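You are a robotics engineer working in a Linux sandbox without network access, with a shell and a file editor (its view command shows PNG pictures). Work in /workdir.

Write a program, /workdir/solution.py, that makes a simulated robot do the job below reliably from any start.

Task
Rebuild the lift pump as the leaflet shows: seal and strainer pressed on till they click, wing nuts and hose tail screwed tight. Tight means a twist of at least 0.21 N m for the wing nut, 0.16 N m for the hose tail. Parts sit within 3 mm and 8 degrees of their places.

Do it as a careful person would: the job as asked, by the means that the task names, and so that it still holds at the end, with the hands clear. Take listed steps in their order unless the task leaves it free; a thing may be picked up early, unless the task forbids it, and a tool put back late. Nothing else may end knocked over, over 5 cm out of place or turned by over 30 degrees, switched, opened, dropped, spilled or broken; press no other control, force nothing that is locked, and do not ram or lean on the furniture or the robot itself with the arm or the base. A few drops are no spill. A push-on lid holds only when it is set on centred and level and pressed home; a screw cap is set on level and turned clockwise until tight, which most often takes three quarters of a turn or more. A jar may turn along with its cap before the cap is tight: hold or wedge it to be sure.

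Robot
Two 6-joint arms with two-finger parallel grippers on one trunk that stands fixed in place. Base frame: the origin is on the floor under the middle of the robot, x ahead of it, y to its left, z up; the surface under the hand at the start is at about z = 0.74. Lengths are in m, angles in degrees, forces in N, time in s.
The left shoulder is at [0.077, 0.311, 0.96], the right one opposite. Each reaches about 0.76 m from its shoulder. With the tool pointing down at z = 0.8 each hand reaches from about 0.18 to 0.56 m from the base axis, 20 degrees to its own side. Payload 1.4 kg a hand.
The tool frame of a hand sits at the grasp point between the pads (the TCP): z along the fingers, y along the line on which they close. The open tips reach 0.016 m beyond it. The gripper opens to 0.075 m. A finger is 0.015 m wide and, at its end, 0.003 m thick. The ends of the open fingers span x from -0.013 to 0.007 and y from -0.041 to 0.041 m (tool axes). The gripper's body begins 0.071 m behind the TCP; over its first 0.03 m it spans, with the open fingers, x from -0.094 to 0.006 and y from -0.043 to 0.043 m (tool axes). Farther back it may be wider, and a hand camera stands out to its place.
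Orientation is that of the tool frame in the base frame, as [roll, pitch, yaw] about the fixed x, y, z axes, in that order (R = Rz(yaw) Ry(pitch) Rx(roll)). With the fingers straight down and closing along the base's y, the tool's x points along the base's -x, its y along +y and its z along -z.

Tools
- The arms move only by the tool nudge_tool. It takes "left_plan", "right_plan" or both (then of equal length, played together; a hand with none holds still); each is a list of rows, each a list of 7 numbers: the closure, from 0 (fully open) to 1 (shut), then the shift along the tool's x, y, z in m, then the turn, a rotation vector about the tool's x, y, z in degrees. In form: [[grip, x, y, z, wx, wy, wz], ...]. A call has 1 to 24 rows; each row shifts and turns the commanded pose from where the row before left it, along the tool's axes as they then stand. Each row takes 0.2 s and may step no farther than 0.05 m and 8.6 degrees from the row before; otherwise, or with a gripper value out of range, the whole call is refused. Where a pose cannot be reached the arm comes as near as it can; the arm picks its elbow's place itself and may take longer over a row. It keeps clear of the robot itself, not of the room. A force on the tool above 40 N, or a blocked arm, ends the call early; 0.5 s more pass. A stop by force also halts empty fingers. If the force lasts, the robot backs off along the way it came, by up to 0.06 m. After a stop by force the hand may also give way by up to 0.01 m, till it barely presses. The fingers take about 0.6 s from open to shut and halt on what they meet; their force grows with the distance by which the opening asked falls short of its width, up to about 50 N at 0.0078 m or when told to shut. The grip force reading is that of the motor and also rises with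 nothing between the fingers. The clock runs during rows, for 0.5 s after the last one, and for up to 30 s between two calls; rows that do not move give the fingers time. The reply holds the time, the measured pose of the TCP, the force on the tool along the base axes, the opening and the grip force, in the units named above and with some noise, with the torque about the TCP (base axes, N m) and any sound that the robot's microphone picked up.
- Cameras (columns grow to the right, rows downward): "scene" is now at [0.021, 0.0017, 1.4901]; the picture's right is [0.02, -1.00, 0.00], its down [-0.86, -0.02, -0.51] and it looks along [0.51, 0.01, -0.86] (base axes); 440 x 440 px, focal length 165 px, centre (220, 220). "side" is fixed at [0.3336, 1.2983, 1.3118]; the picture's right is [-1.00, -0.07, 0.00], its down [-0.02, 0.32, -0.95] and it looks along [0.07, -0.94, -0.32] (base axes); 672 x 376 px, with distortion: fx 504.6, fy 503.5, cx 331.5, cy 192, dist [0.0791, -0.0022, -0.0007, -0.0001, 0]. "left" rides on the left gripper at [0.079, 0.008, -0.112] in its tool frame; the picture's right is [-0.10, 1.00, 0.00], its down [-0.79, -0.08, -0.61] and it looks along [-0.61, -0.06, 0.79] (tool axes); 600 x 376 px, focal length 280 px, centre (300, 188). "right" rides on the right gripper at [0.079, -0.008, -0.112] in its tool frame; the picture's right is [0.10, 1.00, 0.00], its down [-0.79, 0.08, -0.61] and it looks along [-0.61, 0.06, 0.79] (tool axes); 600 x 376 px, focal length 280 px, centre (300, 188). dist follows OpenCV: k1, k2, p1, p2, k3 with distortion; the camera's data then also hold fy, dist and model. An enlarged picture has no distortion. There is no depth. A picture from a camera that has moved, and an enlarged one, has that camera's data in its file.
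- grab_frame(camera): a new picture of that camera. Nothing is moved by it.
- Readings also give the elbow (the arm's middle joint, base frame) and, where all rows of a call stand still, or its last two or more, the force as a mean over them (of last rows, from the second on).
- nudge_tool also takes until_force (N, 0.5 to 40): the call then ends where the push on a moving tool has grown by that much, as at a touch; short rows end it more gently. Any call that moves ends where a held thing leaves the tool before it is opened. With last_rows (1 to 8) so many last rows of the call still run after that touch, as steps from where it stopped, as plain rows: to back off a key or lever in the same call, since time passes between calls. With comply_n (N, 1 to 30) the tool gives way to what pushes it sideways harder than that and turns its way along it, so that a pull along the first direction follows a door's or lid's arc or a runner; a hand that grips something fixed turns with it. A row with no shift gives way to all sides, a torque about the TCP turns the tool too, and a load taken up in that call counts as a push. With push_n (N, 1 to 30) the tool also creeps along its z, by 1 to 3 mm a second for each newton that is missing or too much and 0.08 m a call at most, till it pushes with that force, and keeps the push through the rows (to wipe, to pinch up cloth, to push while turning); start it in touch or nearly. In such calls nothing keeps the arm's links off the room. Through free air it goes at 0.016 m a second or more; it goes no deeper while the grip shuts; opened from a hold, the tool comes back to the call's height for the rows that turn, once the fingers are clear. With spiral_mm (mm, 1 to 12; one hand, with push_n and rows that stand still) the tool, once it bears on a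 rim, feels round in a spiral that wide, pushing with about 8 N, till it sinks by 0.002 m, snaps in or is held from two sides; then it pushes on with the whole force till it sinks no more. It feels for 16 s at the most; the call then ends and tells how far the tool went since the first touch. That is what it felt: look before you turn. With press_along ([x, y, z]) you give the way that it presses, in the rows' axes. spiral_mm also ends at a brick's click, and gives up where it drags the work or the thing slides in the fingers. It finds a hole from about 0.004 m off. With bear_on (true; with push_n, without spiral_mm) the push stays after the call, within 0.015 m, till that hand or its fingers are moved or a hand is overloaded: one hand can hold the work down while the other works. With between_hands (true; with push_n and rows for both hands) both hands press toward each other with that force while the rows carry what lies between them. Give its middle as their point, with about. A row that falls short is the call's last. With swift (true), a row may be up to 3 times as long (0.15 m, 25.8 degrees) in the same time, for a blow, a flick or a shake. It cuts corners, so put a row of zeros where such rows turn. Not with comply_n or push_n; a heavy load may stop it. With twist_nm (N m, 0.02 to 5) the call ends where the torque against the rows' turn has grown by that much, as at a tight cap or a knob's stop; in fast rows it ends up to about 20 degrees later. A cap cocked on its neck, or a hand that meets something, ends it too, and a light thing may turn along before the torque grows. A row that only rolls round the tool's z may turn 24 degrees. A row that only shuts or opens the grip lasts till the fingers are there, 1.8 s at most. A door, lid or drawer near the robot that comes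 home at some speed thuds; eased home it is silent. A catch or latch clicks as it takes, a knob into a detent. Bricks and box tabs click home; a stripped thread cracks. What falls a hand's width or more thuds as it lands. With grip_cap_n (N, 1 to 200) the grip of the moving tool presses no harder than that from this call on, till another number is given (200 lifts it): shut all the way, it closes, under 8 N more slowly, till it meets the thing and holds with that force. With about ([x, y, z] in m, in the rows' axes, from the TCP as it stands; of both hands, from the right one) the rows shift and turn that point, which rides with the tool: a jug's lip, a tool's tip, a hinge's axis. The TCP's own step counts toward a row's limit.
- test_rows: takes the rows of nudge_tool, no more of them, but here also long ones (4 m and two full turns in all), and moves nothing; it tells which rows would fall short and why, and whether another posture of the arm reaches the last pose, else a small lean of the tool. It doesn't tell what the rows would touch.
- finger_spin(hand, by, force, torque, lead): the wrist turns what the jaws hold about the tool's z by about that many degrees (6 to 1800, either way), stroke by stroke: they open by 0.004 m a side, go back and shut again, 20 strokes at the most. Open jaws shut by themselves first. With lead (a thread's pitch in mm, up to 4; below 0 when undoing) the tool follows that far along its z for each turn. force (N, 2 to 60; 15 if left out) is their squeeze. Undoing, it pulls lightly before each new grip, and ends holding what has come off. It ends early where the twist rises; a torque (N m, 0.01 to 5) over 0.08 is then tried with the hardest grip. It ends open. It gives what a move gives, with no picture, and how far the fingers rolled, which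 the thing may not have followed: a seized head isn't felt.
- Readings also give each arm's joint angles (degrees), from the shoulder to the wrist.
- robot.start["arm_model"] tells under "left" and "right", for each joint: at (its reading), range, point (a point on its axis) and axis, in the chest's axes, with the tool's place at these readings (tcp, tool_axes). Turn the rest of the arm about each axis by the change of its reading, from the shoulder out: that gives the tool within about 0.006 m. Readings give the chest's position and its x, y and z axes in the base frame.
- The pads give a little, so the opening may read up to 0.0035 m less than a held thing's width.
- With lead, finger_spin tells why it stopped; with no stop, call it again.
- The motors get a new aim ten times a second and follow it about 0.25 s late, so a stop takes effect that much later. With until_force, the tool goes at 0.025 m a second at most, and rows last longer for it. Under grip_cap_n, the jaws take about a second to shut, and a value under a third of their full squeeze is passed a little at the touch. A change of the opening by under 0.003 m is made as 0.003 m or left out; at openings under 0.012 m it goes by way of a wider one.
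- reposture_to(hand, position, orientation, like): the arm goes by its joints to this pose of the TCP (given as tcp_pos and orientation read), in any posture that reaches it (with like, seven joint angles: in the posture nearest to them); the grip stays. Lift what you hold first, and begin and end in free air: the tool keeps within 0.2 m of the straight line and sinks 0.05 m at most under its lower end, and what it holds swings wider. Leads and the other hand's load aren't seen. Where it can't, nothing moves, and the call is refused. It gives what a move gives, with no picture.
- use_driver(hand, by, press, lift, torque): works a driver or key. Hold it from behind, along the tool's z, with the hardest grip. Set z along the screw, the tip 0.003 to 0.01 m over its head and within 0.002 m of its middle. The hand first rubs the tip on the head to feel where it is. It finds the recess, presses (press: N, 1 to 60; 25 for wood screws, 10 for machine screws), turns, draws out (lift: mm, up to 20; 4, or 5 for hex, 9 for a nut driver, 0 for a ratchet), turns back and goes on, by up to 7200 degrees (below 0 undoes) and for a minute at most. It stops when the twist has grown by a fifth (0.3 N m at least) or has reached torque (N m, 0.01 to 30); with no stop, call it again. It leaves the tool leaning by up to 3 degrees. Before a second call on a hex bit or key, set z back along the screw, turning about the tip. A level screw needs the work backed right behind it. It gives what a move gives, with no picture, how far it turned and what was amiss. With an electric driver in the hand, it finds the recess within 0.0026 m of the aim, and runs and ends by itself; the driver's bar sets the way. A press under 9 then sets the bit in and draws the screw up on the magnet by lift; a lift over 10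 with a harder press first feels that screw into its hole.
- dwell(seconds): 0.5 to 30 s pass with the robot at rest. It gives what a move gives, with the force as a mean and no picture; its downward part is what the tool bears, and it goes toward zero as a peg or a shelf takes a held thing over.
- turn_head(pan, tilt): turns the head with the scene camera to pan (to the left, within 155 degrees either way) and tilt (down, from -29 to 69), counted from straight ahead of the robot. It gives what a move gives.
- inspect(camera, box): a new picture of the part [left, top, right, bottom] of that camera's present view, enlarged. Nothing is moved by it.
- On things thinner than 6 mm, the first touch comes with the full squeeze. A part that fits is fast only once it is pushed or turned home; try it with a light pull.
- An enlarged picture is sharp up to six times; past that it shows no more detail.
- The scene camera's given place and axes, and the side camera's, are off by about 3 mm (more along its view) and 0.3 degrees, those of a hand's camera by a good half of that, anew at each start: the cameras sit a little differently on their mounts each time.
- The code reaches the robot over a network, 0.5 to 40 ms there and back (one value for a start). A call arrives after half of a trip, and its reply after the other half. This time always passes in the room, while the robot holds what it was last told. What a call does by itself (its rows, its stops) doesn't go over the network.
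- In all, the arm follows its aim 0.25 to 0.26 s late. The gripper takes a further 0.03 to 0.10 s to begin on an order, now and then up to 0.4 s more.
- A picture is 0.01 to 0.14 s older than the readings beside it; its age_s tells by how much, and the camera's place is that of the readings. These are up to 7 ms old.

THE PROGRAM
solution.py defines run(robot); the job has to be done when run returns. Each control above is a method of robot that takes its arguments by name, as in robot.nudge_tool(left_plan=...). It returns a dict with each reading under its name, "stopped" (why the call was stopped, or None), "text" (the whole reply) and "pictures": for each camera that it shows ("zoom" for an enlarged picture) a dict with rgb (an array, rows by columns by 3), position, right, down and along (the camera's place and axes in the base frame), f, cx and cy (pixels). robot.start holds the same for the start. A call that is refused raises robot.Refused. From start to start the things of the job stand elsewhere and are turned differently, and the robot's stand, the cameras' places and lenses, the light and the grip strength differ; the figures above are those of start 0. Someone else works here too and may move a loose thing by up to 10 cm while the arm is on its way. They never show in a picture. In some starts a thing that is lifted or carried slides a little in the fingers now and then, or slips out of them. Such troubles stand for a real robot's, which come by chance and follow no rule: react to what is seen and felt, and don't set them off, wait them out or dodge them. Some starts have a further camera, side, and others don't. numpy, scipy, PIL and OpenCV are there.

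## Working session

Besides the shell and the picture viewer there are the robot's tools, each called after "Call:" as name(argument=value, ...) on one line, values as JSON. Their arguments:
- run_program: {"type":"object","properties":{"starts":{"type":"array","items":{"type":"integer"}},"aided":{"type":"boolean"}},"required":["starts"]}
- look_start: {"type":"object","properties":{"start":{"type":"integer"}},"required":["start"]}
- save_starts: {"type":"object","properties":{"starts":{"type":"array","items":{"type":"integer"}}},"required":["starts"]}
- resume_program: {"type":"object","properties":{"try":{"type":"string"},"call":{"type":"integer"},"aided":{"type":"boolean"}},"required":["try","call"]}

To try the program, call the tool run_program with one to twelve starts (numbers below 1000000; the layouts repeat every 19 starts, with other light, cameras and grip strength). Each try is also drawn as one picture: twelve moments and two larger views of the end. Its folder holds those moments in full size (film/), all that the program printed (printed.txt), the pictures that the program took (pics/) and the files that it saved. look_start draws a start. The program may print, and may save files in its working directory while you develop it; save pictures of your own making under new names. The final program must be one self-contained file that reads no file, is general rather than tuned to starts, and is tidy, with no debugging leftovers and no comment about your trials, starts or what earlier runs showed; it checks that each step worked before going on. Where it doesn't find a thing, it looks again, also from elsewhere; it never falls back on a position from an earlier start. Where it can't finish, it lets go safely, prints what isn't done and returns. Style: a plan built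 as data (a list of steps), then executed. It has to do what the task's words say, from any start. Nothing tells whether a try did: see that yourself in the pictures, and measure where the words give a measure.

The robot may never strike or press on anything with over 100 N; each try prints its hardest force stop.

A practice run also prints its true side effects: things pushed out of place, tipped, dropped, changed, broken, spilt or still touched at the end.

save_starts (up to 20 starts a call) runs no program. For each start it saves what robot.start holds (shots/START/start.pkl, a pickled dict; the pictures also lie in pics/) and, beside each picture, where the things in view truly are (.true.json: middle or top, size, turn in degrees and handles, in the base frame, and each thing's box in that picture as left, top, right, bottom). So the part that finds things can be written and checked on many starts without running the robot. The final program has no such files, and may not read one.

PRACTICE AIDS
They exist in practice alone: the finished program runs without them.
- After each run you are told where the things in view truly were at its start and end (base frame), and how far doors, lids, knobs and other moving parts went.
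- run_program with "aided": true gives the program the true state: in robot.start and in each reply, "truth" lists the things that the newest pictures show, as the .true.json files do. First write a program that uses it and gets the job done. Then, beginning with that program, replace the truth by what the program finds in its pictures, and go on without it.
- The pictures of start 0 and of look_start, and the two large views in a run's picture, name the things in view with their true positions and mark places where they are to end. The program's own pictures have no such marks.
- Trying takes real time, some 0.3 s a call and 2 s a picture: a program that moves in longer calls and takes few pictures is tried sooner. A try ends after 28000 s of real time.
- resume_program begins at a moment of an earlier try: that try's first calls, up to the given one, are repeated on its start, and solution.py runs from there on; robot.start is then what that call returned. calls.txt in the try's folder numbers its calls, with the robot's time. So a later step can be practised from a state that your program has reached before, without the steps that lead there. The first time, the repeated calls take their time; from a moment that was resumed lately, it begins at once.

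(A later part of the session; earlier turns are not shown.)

View /workdir/pics/m.png

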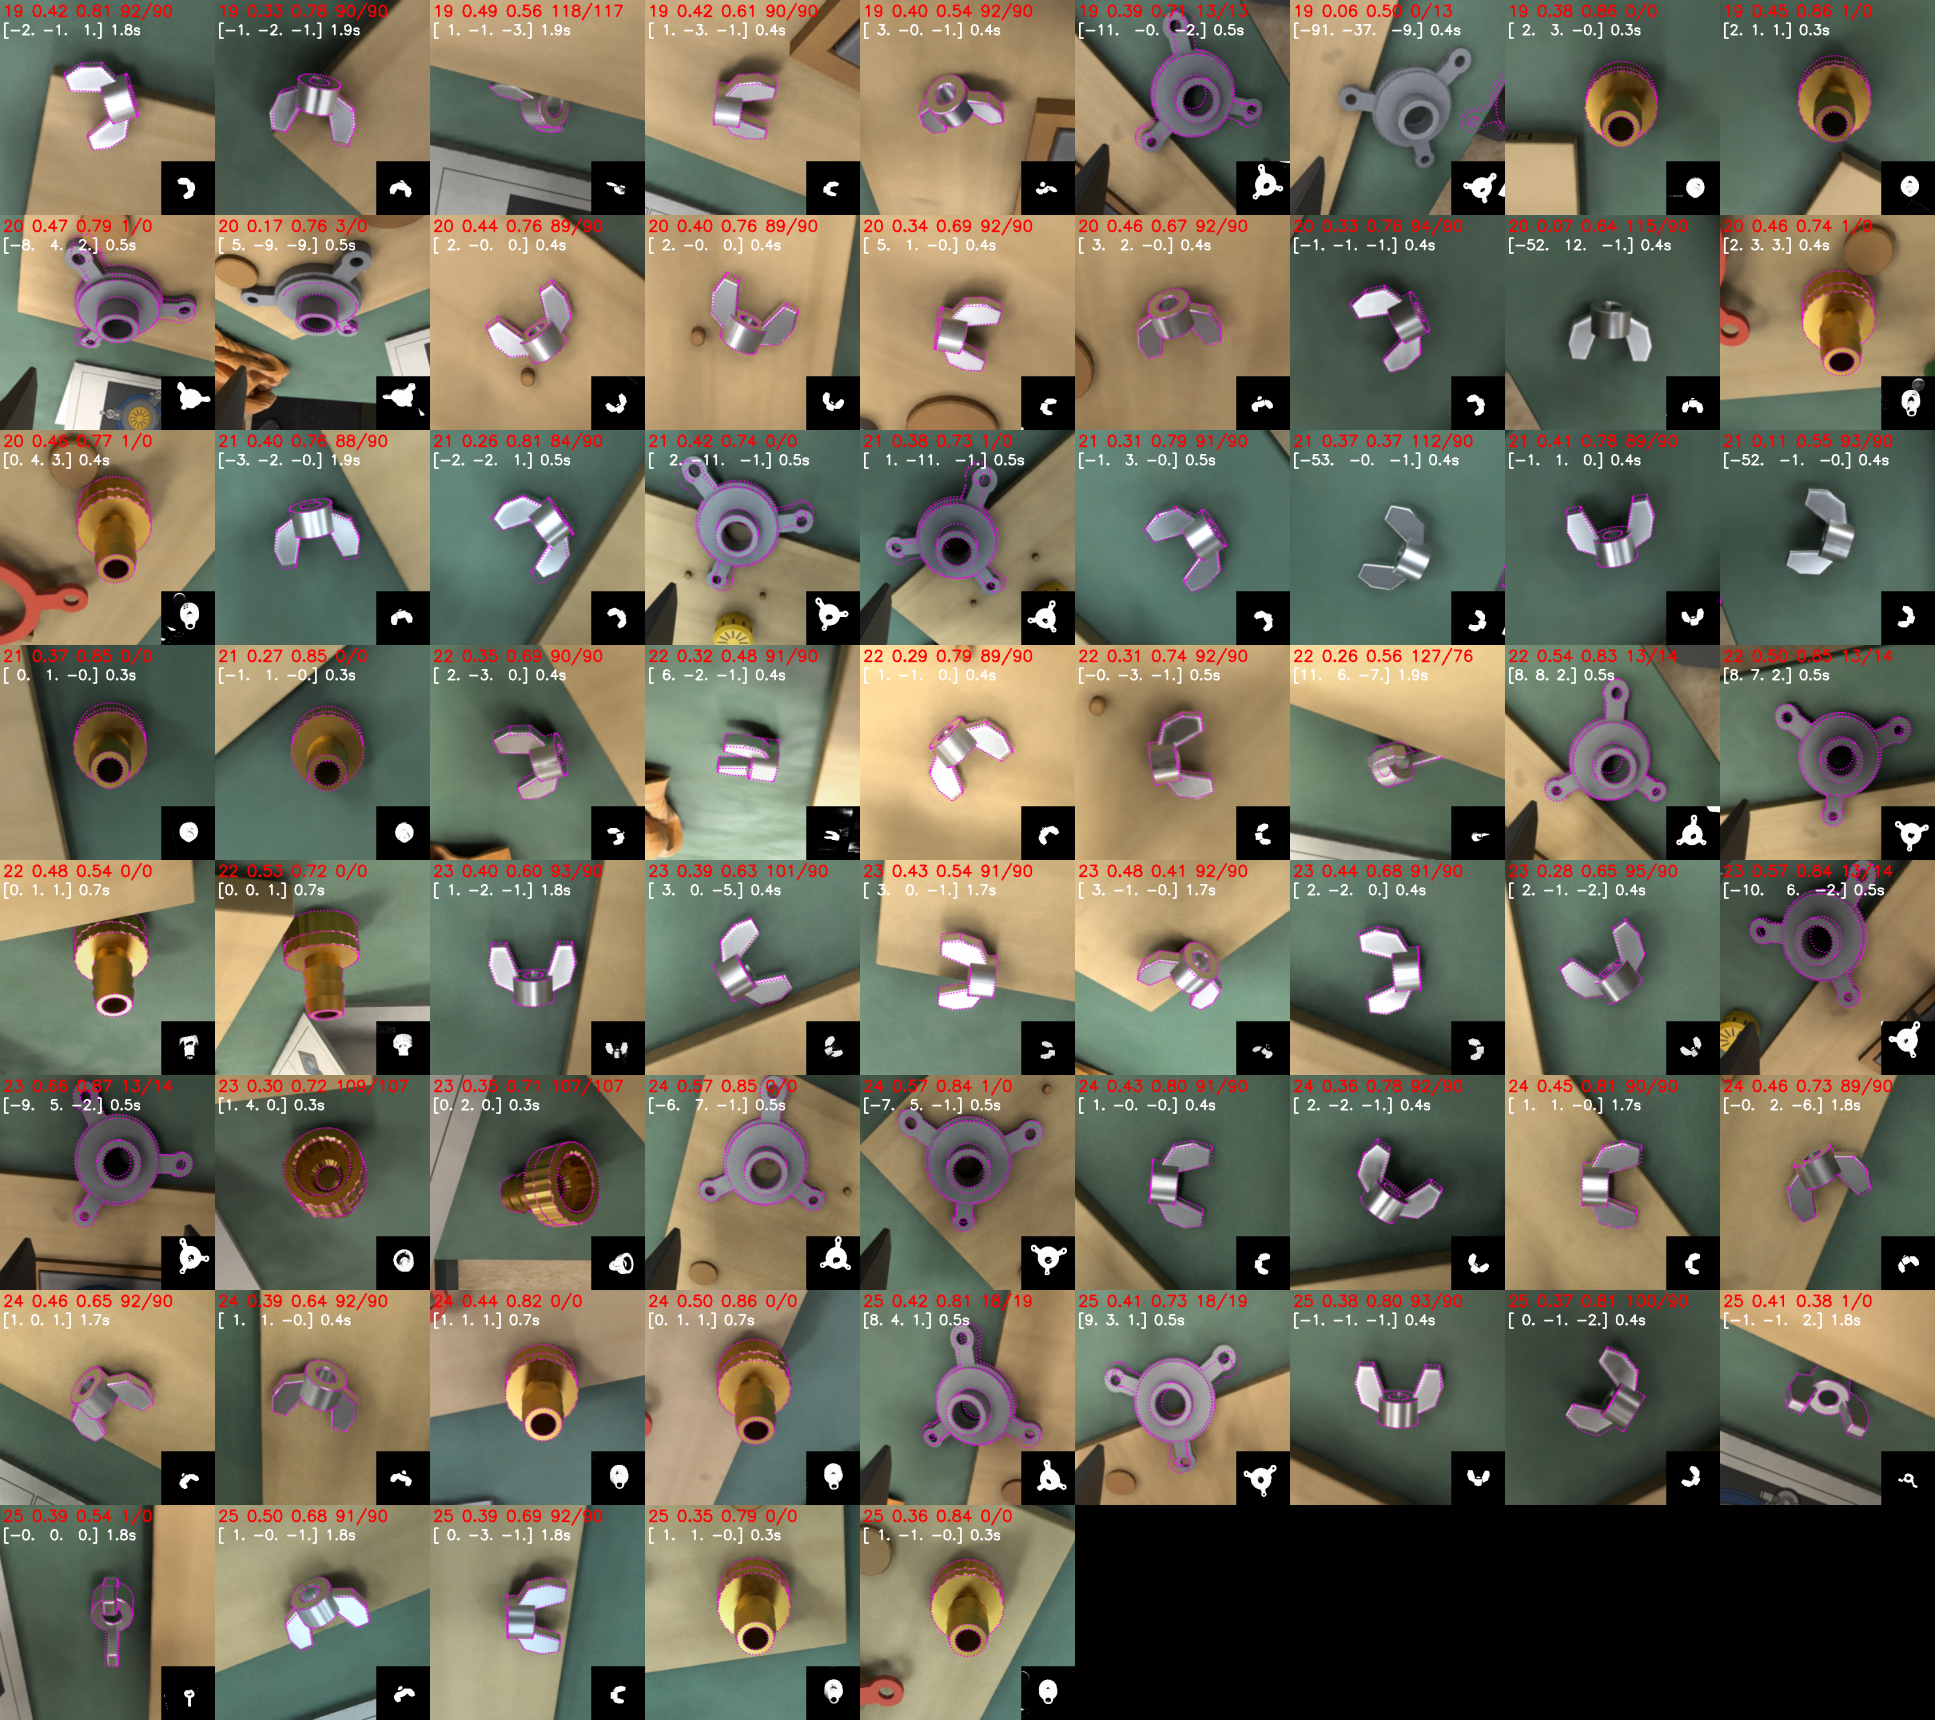

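```bash
cd /workdir; ls; wc -l dev/*.py
```

```text
all_truth.txt
boards.pkl
build.sh
cal8.pkl
cal8b.pkl
calviews.pkl
cols.pkl
dev
dq_left.pkl
dq_right.pkl
hcols.pkl
par.pkl
parts_T.pkl
pics
runs
shots
solution.py
start0
t1.py
t10.py
t11.py
t12.py
t13.py
t14.py
t15.py
t16.py
t17.py
t18.py
t19.py
t2.py
t20.py
t21.py
t22.py
t23.py
t24.py
t25.py
t26.py
t27.py
t28.py
t3.py
t30.py
t31.py
t32.py
t32.txt
t33.py
t34.py
t35.py
t36.py
t37.py
t38.py
t39.py
t4.py
t40.py
t41.py
t5.py
t6.py
t7.py
t8.py
t9.py
tcn.pkl
   211 dev/arm.py
   101 dev/base0.py
     9 dev/dog.py
    14 dev/e1.py
    10 dev/e2.py
    31 dev/e3.py
    30 dev/e4.py
    54 dev/e5.py
    52 dev/e6.py
   138 dev/find.py
   236 dev/geo.py
    94 dev/harness.py
   103 dev/job.py
    77 dev/kin.py
    67 dev/kin_old.py
    42 dev/m_parts.py
    29 dev/m_pump.py
   148 dev/models.py
    14 dev/mont.py
    65 dev/off.py
    67 dev/off_old.py
   172 dev/plan.py
    15 dev/sc.py
    18 dev/truth.py
   189 dev/vis.py
   133 dev/vis_old.py
   143 dev/vis_v2.py
    14 dev/vw.py
    35 dev/x1.py
    13 dev/x10.py
    75 dev/x11.py
    23 dev/x12.py
    71 dev/x2.py
    41 dev/x3.py
    35 dev/x4.py
    15 dev/x5.py
    30 dev/x6.py
    32 dev/x7.py
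    52 dev/x8.py
    70 dev/x9.py
    68 dev/xlib.py
  2836 total
```

```bash
cd /workdir/dev; cat geo.py vis.py
```

```text
import copy
import functools

import cv2
import numpy as np
from scipy import ndimage
from scipy.spatial import ConvexHull
from scipy.spatial.transform import Rotation

EX, EY, EZ = np.eye(3)


# ---------------------------------------------------------------- poses (mm, degrees)

def rot(vec):
    """Rotation matrix of a rotation vector in degrees."""
    return cv2.Rodrigues(np.radians(np.asarray(vec, float)))[0]


def rotvec(R):
    return np.degrees(Rotation.from_matrix(R).as_rotvec())


def pose(p=(0, 0, 0), R=None):
    T = np.eye(4)
    T[:3, 3] = p
    if R is not None:
        T[:3, :3] = R
    return T


def spin(angle):
    return pose(R=rot(EZ * angle))


def inv(T):
    return pose(-T[:3, :3].T @ T[:3, 3], T[:3, :3].T)


def apply(T, P):
    return np.asarray(P, float) @ T[:3, :3].T + T[:3, 3]


def grid(*axes):
    """Points at all combinations of the values along the axes."""
    return np.stack(np.meshgrid(*axes, indexing='ij'), -1).astype(float)


def shifted(T, d):
    return pose(T[:3, 3] + d, T[:3, :3])


def moved(T, d):
    """T shifted by d[:3] and turned by d[3:] about its own origin, both along the outer axes."""
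    return pose(T[:3, 3] + d[:3], rot(d[3:]) @ T[:3, :3])


def gap(A, B):
    """The d for which moved(A, d) is B."""
    return np.r_[B[:3, 3] - A[:3, 3], rotvec(B[:3, :3] @ A[:3, :3].T)]


def norm(v):
    return np.linalg.norm(v, axis=-1)


def unit(v):
    return v / np.maximum(norm(v), 1e-12)[..., None]


def wrap(angle, period=360.0):
    return (angle + period / 2) % period - period / 2


def polar(r, angle, z=0.0):
    return np.array([r * np.cos(np.radians(angle)), r * np.sin(np.radians(angle)), z])


def bearing(v):
    return np.degrees(np.arctan2(v[1], v[0]))


def angle_between(a, b):
    return np.degrees(np.arccos(np.clip(unit(a) @ unit(b), -1, 1)))


def upright(T):
    """T with the smallest turn that sets its z axis vertical."""
    z = T[:3, 2]
    return pose(T[:3, 3], rot(unit(np.cross(z, EZ) + 1e-9 * EX) * angle_between(z, EZ)) @ T[:3, :3])


# ---------------------------------------------------------------- solids

class Lathe:
    """Solid of revolution about a vertical axis; the profile (r, z) runs anticlockwise."""

    def __init__(self, profile, at=(0, 0), rings=None):
        self.a = np.array(profile, float)
        self.b = np.roll(self.a, -1, 0)
        self.at = np.array([at[0], at[1], 0.0])
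        self.rings = range(len(self.a)) if rings is None else rings

    def edges(self, eye, step):
        """Points and tangents along the rims and along the outline seen from eye."""
        e = eye - self.at
        P, D = [], []
        for r, z in self.a[list(self.rings)]:
            if r > 0:
                t = np.linspace(0, 2 * np.pi, max(12, int(2 * np.pi * r / step)), endpoint=False)
                P.append(np.c_[r * np.cos(t), r * np.sin(t), z + 0 * t])
                D.append(np.c_[-np.sin(t), np.cos(t), 0 * t])
        for (r0, z0), (r1, z1) in zip(self.a, self.b):
            if z1 - z0 > 0.9 and max(r0, r1) > 0:
                c = (r0 + (r1 - r0) / (z1 - z0) * (e[2] - z0)) / max(np.hypot(e[0], e[1]), 1e-6)
                n = max(1, int((z1 - z0) / step))
                s = (np.arange(n)[:, None] + 0.5) / n
                for side in (-1, 1) if abs(c) < 1 else ():
                    t = bearing(e) + side * np.degrees(np.arccos(c))
                    p, q = polar(r0, t, z0), polar(r1, t, z1)
                    P.append(p + s * (q - p))
                    D.append(np.tile(unit(q - p), (n, 1)))
        if not P:
            return np.zeros((0, 3)), np.zeros((0, 3))
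        return np.vstack(P) + self.at, np.vstack(D)

    def blocks(self, P, U, near):
        """Whether the rays from P along U meet the surface beyond the distance near."""
        P = P - self.at
        hit = np.zeros(len(P), bool)
        uu, pu, pp = (U[:, :2] ** 2).sum(1), (P[:, :2] * U[:, :2]).sum(1), (P[:, :2] ** 2).sum(1)
        with np.errstate(all='ignore'):
            for (r0, z0), (r1, z1) in zip(self.a, self.b):
                if abs(z1 - z0) < 1e-6:
                    t = (z0 - P[:, 2]) / U[:, 2]
                    r = np.sqrt(pp + 2 * t * pu + t * t * uu)
                    hit |= (t > near) & (r >= min(r0, r1)) & (r <= max(r0, r1))
                elif max(r0, r1) > 0:
                    k = (r1 - r0) / (z1 - z0)
                    m, n = r0 + k * (P[:, 2] - z0), k * U[:, 2]
                    A, B = uu - n * n, pu - m * n
                    root = np.sqrt(B * B - A * (pp - m * m))
                    for t in ((-B - root) / A, (-B + root) / A):
                        z = P[:, 2] + t * U[:, 2]
                        hit |= (t > near) & (z >= min(z0, z1)) & (z <= max(z0, z1))
        return hit

    def distance(self, P):
        """Signed distance, below zero inside."""
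        Q = np.c_[norm(P[:, :2] - self.at[:2]) + 1e-9, P[:, 2]][:, None] - self.a
        d = self.b - self.a
        s = np.clip((Q * d).sum(2) / (d * d).sum(1), 0, 1)
        on_axis = (self.a[:, 0] == 0) & (self.b[:, 0] == 0)
        dist = norm(Q - s[..., None] * d)[:, ~on_axis].min(1)
        crosses = (Q[..., 1] >= 0) != (Q[..., 1] >= d[:, 1])
        right = (Q[..., 0] * d[:, 1] - Q[..., 1] * d[:, 0]) * d[:, 1] < 0
        return np.where((crosses & right).sum(1) % 2, -dist, dist)


class Wire:
    """A line through some corners, which hides nothing."""

    def __init__(self, corners):
        self.corners = np.array(corners, float)
        self.lines = [(i, i + 1) for i in range(len(corners) - 1)]

    def edges(self, eye, step):
        P, D = [np.zeros((0, 3))], [np.zeros((0, 3))]
        for i, j in self.lines:
            p, q = self.corners[i], self.corners[j]
            n = int(norm(q - p) / step + 0.4)
            P.append(p + (np.arange(n)[:, None] + 0.5) / max(n, 1) * (q - p))
            D.append(np.tile(unit(q - p), (n, 1)))
        return np.vstack(P), np.vstack(D)

    def blocks(self, P, U, near):
        return np.zeros(len(P), bool)

    def distance(self, P):
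        return np.full(len(P), np.inf)


class Convex(Wire):
    """Convex hull of some corners."""

    def __init__(self, corners, drawn=True):
        super().__init__(corners)
        hull = ConvexHull(self.corners)
        self.planes = np.unique(hull.equations.round(6), axis=0)
        self.lines = sorted({tuple(sorted(set(hull.simplices[i]) & set(hull.simplices[j])))
                             for i, near in enumerate(hull.neighbors) for j in near
                             if drawn and hull.equations[i, :3] @ hull.equations[j, :3] < 0.97})

    def blocks(self, P, U, near):
        height, rate = P @ self.planes[:, :3].T + self.planes[:, 3], U @ self.planes[:, :3].T
        t = -height / np.where(np.abs(rate) < 1e-9, 1e-9, rate)
        enter = np.where(rate <= -1e-9, t, near).max(1)
        return np.where(rate > -1e-9, t, np.inf).min(1) > np.maximum(enter, near)

    def distance(self, P):
        return (P @ self.planes[:, :3].T + self.planes[:, 3]).max(1)


def box(xs, ys, zs, turn=0.0, drawn=True):
    return Convex(apply(spin(turn), [(x, y, z) for x in xs for y in ys for z in zs]), drawn)


def tube(inner, outer, z0, z1, at=(0, 0)):
    return Lathe([(inner, z0), (outer, z0), (outer, z1), (inner, z1)], at)


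class Shape:
    """A union of solids."""

    def __init__(self, *solids):
        self.solids = solids

    def distance(self, P):
        return np.min([s.distance(P) for s in self.solids], 0)

    def hides(self, P, eye, T=np.eye(4)):
        """Whether the shape, at the pose T, stands between the points P and the eye."""
        P, eye = apply(inv(T), P), apply(inv(T), eye)
        U = unit(eye - P)
        return np.any([s.blocks(P, U, 0.25) for s in self.solids], 0)

    def visible_edges(self, eye, step, wanted=None):
        found = [s.edges(eye, step) for s in self.solids]
        P, D = np.vstack([p for p, _ in found]), np.vstack([d for _, d in found])
        owner = np.repeat(np.arange(len(found)), [len(p) for p, _ in found])
        keep = np.ones(len(P), bool) if wanted is None else wanted(P)
        keep[keep] = ~self.hides(P[keep], eye)
        for i, s in enumerate(self.solids):
            others = keep & (owner != i)
            keep[others] = s.distance(P[others]) > 0.05
        return P[keep], D[keep]


# ---------------------------------------------------------------- pictures and model fitting

class Picture:
    """An image with its pinhole model; at is the camera's pose, and wood the colour that the board has in it."""

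    def __init__(self, shot, at, wood=None):
        self.f, self.c, self.at, self.wood = shot['f'], np.array([shot['cx'], shot['cy']]) - 0.5, at, wood
        self.smooth = cv2.GaussianBlur(shot['rgb'].astype(np.float32), (0, 0), 0.8)

    @property
    def size(self):
        return np.array(self.smooth.shape[1::-1])

    def but(self, **changes):
        twin = copy.copy(self)
        vars(twin).update(changes)
        return twin

    def shrunk(self, k):
        w, h = self.size // k
        small = cv2.resize(self.smooth[:h * k, :w * k], (w, h), interpolation=cv2.INTER_AREA)
        return self.but(f=self.f / k, c=(self.c + 0.5) / k - 0.5, smooth=small)

    def cut(self, point, radius):
        """The part of it that shows a ball."""
        middle, half = np.clip(self.project(point), 0, self.size), 1.2 * radius * self.scale(point) + 12
        low, high = np.maximum(middle - half, 0).astype(int), (middle + half).astype(int)
        return self.but(c=self.c - low, smooth=self.smooth[low[1]:high[1], low[0]:high[0]])

    def scale(self, point):
        return self.f / max(self.local(point)[2], 50)

    def local(self, X):
        return (X - self.at[:3, 3]) @ self.at[:3, :3]

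    def project(self, X):
        X = self.local(X)
        return self.f * X[..., :2] / np.maximum(X[..., 2:], 1.0) + self.c

    def ray(self, uv):
        return (uv - self.c) / self.f @ self.at[:3, :2].T + self.at[:3, 2]

    def on_level(self, uv, z):
        """The points at the height z that the pixels uv show."""
        ray = self.ray(uv)
        return self.at[:3, 3] + ray * (z - self.at[2, 3]) / np.minimum(ray[..., 2:], -0.05)

    def contains(self, X, margin=3):
        uv = self.project(X)
        return (self.local(X)[..., 2] > 30) & np.all((uv > margin) & (uv < self.size - 1 - margin), -1)

    def sample(self, uv):
        uv = uv.astype(np.float32)
        return cv2.remap(self.smooth, uv[..., 0], uv[..., 1], cv2.INTER_LINEAR, borderMode=cv2.BORDER_REPLICATE)

    def tint(self, rgb):
        """Red and blue against green, counted from the wood's."""
        level = np.log((rgb + 4) / (self.wood + 4))
        return level[..., ::2] - level[..., 1:2]

    def hidden(self, X, others):
        hidden = np.zeros(len(X), bool)
        for shape, T in others:
            hidden |= shape.hides(X, self.at[:3, 3], T)
        return hidden

    def silhouette(self, part, T):
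        """Pixels of a grid over a part, and which of them it covers."""
        middle = apply(T, part.middle)
        steps = np.linspace(-1.25, 1.25, 27) * part.radius * self.scale(middle)
        uv = self.project(middle) + grid(steps, steps).reshape(-1, 2)
        return uv, self.hidden(self.at[:3, 3] + 2000 * self.ray(uv), [(part.shape, T)])

    def outline(self, shape, T, others=(), spacing=7):
        """The shape's visible edge points (own frame) and their normals in the image."""
        eye = (inv(T) @ self.at)[:3, 3]
        P, D = shape.visible_edges(eye, max(0.4, spacing * norm(eye) / self.f), lambda P: self.contains(apply(T, P)))
        free = ~self.hidden(apply(T, P), others)
        P, D = P[free], D[free]
        t = unit(self.project(apply(T, P + 0.01 * D)) - self.project(apply(T, P)))
        return P, t[:, ::-1] * [-1, 1]

    def edges_near(self, uv, n, reach):
        """Offsets along the normals n, and strengths, of the three best edges within reach."""
        s = np.arange(-reach - 2, reach + 3)
        line = uv[:, None] + s[:, None] * n[:, None]
        side = 1.5 * (n[:, ::-1] * [-1, 1])[:, None]
        colour = (self.sample(line) + self.sample(line + side) + self.sample(line - side)) / 3
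        slope = norm(colour[:, 2:] - colour[:, :-2]) / 2
        a, b, c = slope[:, :-2], slope[:, 1:-1], slope[:, 2:]
        peak = np.where((b > a) & (b >= c), b, 0)
        offset = s[2:-2] + 0.5 * (a - c) / np.minimum(a - 2 * b + c, -1e-6)
        best = np.argsort(-peak * np.exp(-0.5 * (s[2:-2] / reach) ** 2), 1)[:, :3]
        level = np.take_along_axis(norm(colour[:, 2:-2]), best, 1)
        return np.take_along_axis(offset, best, 1), np.take_along_axis(peak, best, 1) / (1.5 + 0.012 * level)

    def responses(self):
        """Edge response across eight directions."""
        gy, gx = np.gradient(np.log(cv2.GaussianBlur(self.smooth, (0, 0), 0.7) + 25), axis=(0, 1))
        xx, xy, yy = (gx * gx).sum(2), (gx * gy).sum(2), (gy * gy).sum(2)
        maps = []
        for a in np.arange(8) * np.pi / 8:
            across = xx * np.cos(a) ** 2 + 2 * xy * np.cos(a) * np.sin(a) + yy * np.sin(a) ** 2
            m = np.maximum(across / (xx + yy + 1e-9) - 0.4, 0) ** 2 / 0.36 * np.tanh(np.sqrt(xx + yy) / 0.07)
            maps.append(cv2.GaussianBlur(m, (0, 0), 0.8))
        maps = np.array(maps)
        return maps - maps.mean(0)


def search(picture, shape, guesses, reach, others=(), paint=None, covered=None):
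    """Slide each guessed pose over the picture by up to reach pixels; (score, pose, guess), best first.

    The score counts edges and, if given, the values of the image paint at the pixels covered(pose).
    """
    r = int(reach) + 1
    maps = [*picture.responses(), np.zeros(picture.size[::-1]) if paint is None else paint]
    windows = np.lib.stride_tricks.sliding_window_view(np.pad(maps, ((0, 0), (r, r), (r, r))), (2 * r + 1,) * 2, (1, 2))

    def total(layer, uv):
        u, v = np.clip(np.round(uv), 0, picture.size - 1).astype(int).T
        return windows[layer, v, u].sum(0)

    found = []
    for T in guesses:
        P, n = picture.outline(shape, T, others, spacing=3)
        if len(P) < 8:
            continue
        direction = np.round(np.arctan2(n[:, 1], n[:, 0]) / (np.pi / 8)).astype(int) % 8
        score = total(direction, picture.project(apply(T, P))) / (len(P) + 10)
        if paint is not None:
            score += total(8, covered(T))
        v, u = np.unravel_index(score.argmax(), score.shape)
        centre = picture.project(apply(T, P.mean(0)))
        a, b = picture.ray(centre), picture.ray(centre + (u - r, v - r))
        swing = moved(picture.at, np.r_[0, 0, 0, unit(np.cross(a, b)) * angle_between(a, b)]) @ inv(picture.at)
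        found.append((score[v, u], swing @ T, T))
    return sorted(found, key=lambda x: -x[0])


class Fit:
    """Result of fit(): the pose, what the pictures tell about it, and how well they agree."""

    def __init__(self, T, info, share, count):
        self.T, self.info, self.share, self.count = T, info, share, count


def fit(pictures, shape, T, mean, cov, others=(), reaches=(12, 8, 5, 3, 3)):
    """Pose of shape from its edges in the pictures, from T on, under a Gaussian prior."""
    prior = np.linalg.inv(cov)
    info, share, count = np.zeros((6, 6)), 0.0, 0
    for reach in reaches:
        seen = []
        for picture in pictures:
            P, n = picture.outline(shape, T, others)
            if len(P):
                uv = picture.project(apply(T, P))
                offset, strength = picture.edges_near(uv, n, reach)
                seen.append((picture, P, n, (uv * n).sum(1)[:, None] + offset, strength))
        count = sum(len(s[1]) for s in seen)
        if count < 12:
            return Fit(mean, np.zeros((6, 6)), 0.0, count)
        for width in np.array([0.6, 0.45, 0.33, 0.25]) * reach:
            info, pull, agree = np.zeros((6, 6)), np.zeros(6), 0.0
            for picture, P, n, target, strength in seen:
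                X = apply(T, P)
                miss = target - (picture.project(X) * n).sum(1)[:, None]
                weight = np.tanh(strength / 2) ** 2 / (1 + (miss / width) ** 2) ** 2
                best = weight.argmax(1)[:, None]
                miss, weight = np.take_along_axis(miss, best, 1)[:, 0], np.take_along_axis(weight, best, 1)[:, 0]
                C = picture.local(X)
                g = (picture.f / C[:, 2:] * np.c_[n, -(n * C[:, :2]).sum(1) / C[:, 2]]) @ picture.at[:3, :3].T
                J = np.c_[g, np.radians(np.cross(X - T[:3, 3], g))]
                trust = 1 / (1.0 + len(P) / 100)
                info += trust * (J.T * weight) @ J
                pull += trust * (J.T * weight) @ miss
                agree += weight.sum()
            T = moved(T, np.linalg.solve(info + prior, pull + prior @ gap(T, mean)))
            share = agree / count
    return Fit(T, info, share, count)


def spread(shift, turn, R=np.eye(3)):
    """Covariance of a pose from standard deviations along and about the axes R."""
    cov = np.zeros((6, 6))
    cov[:3, :3] = R @ np.diag(np.square(np.ones(3) * shift)) @ R.T
    cov[3:, 3:] = R @ np.diag(np.square(np.ones(3) * turn)) @ R.T
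    return cov
```

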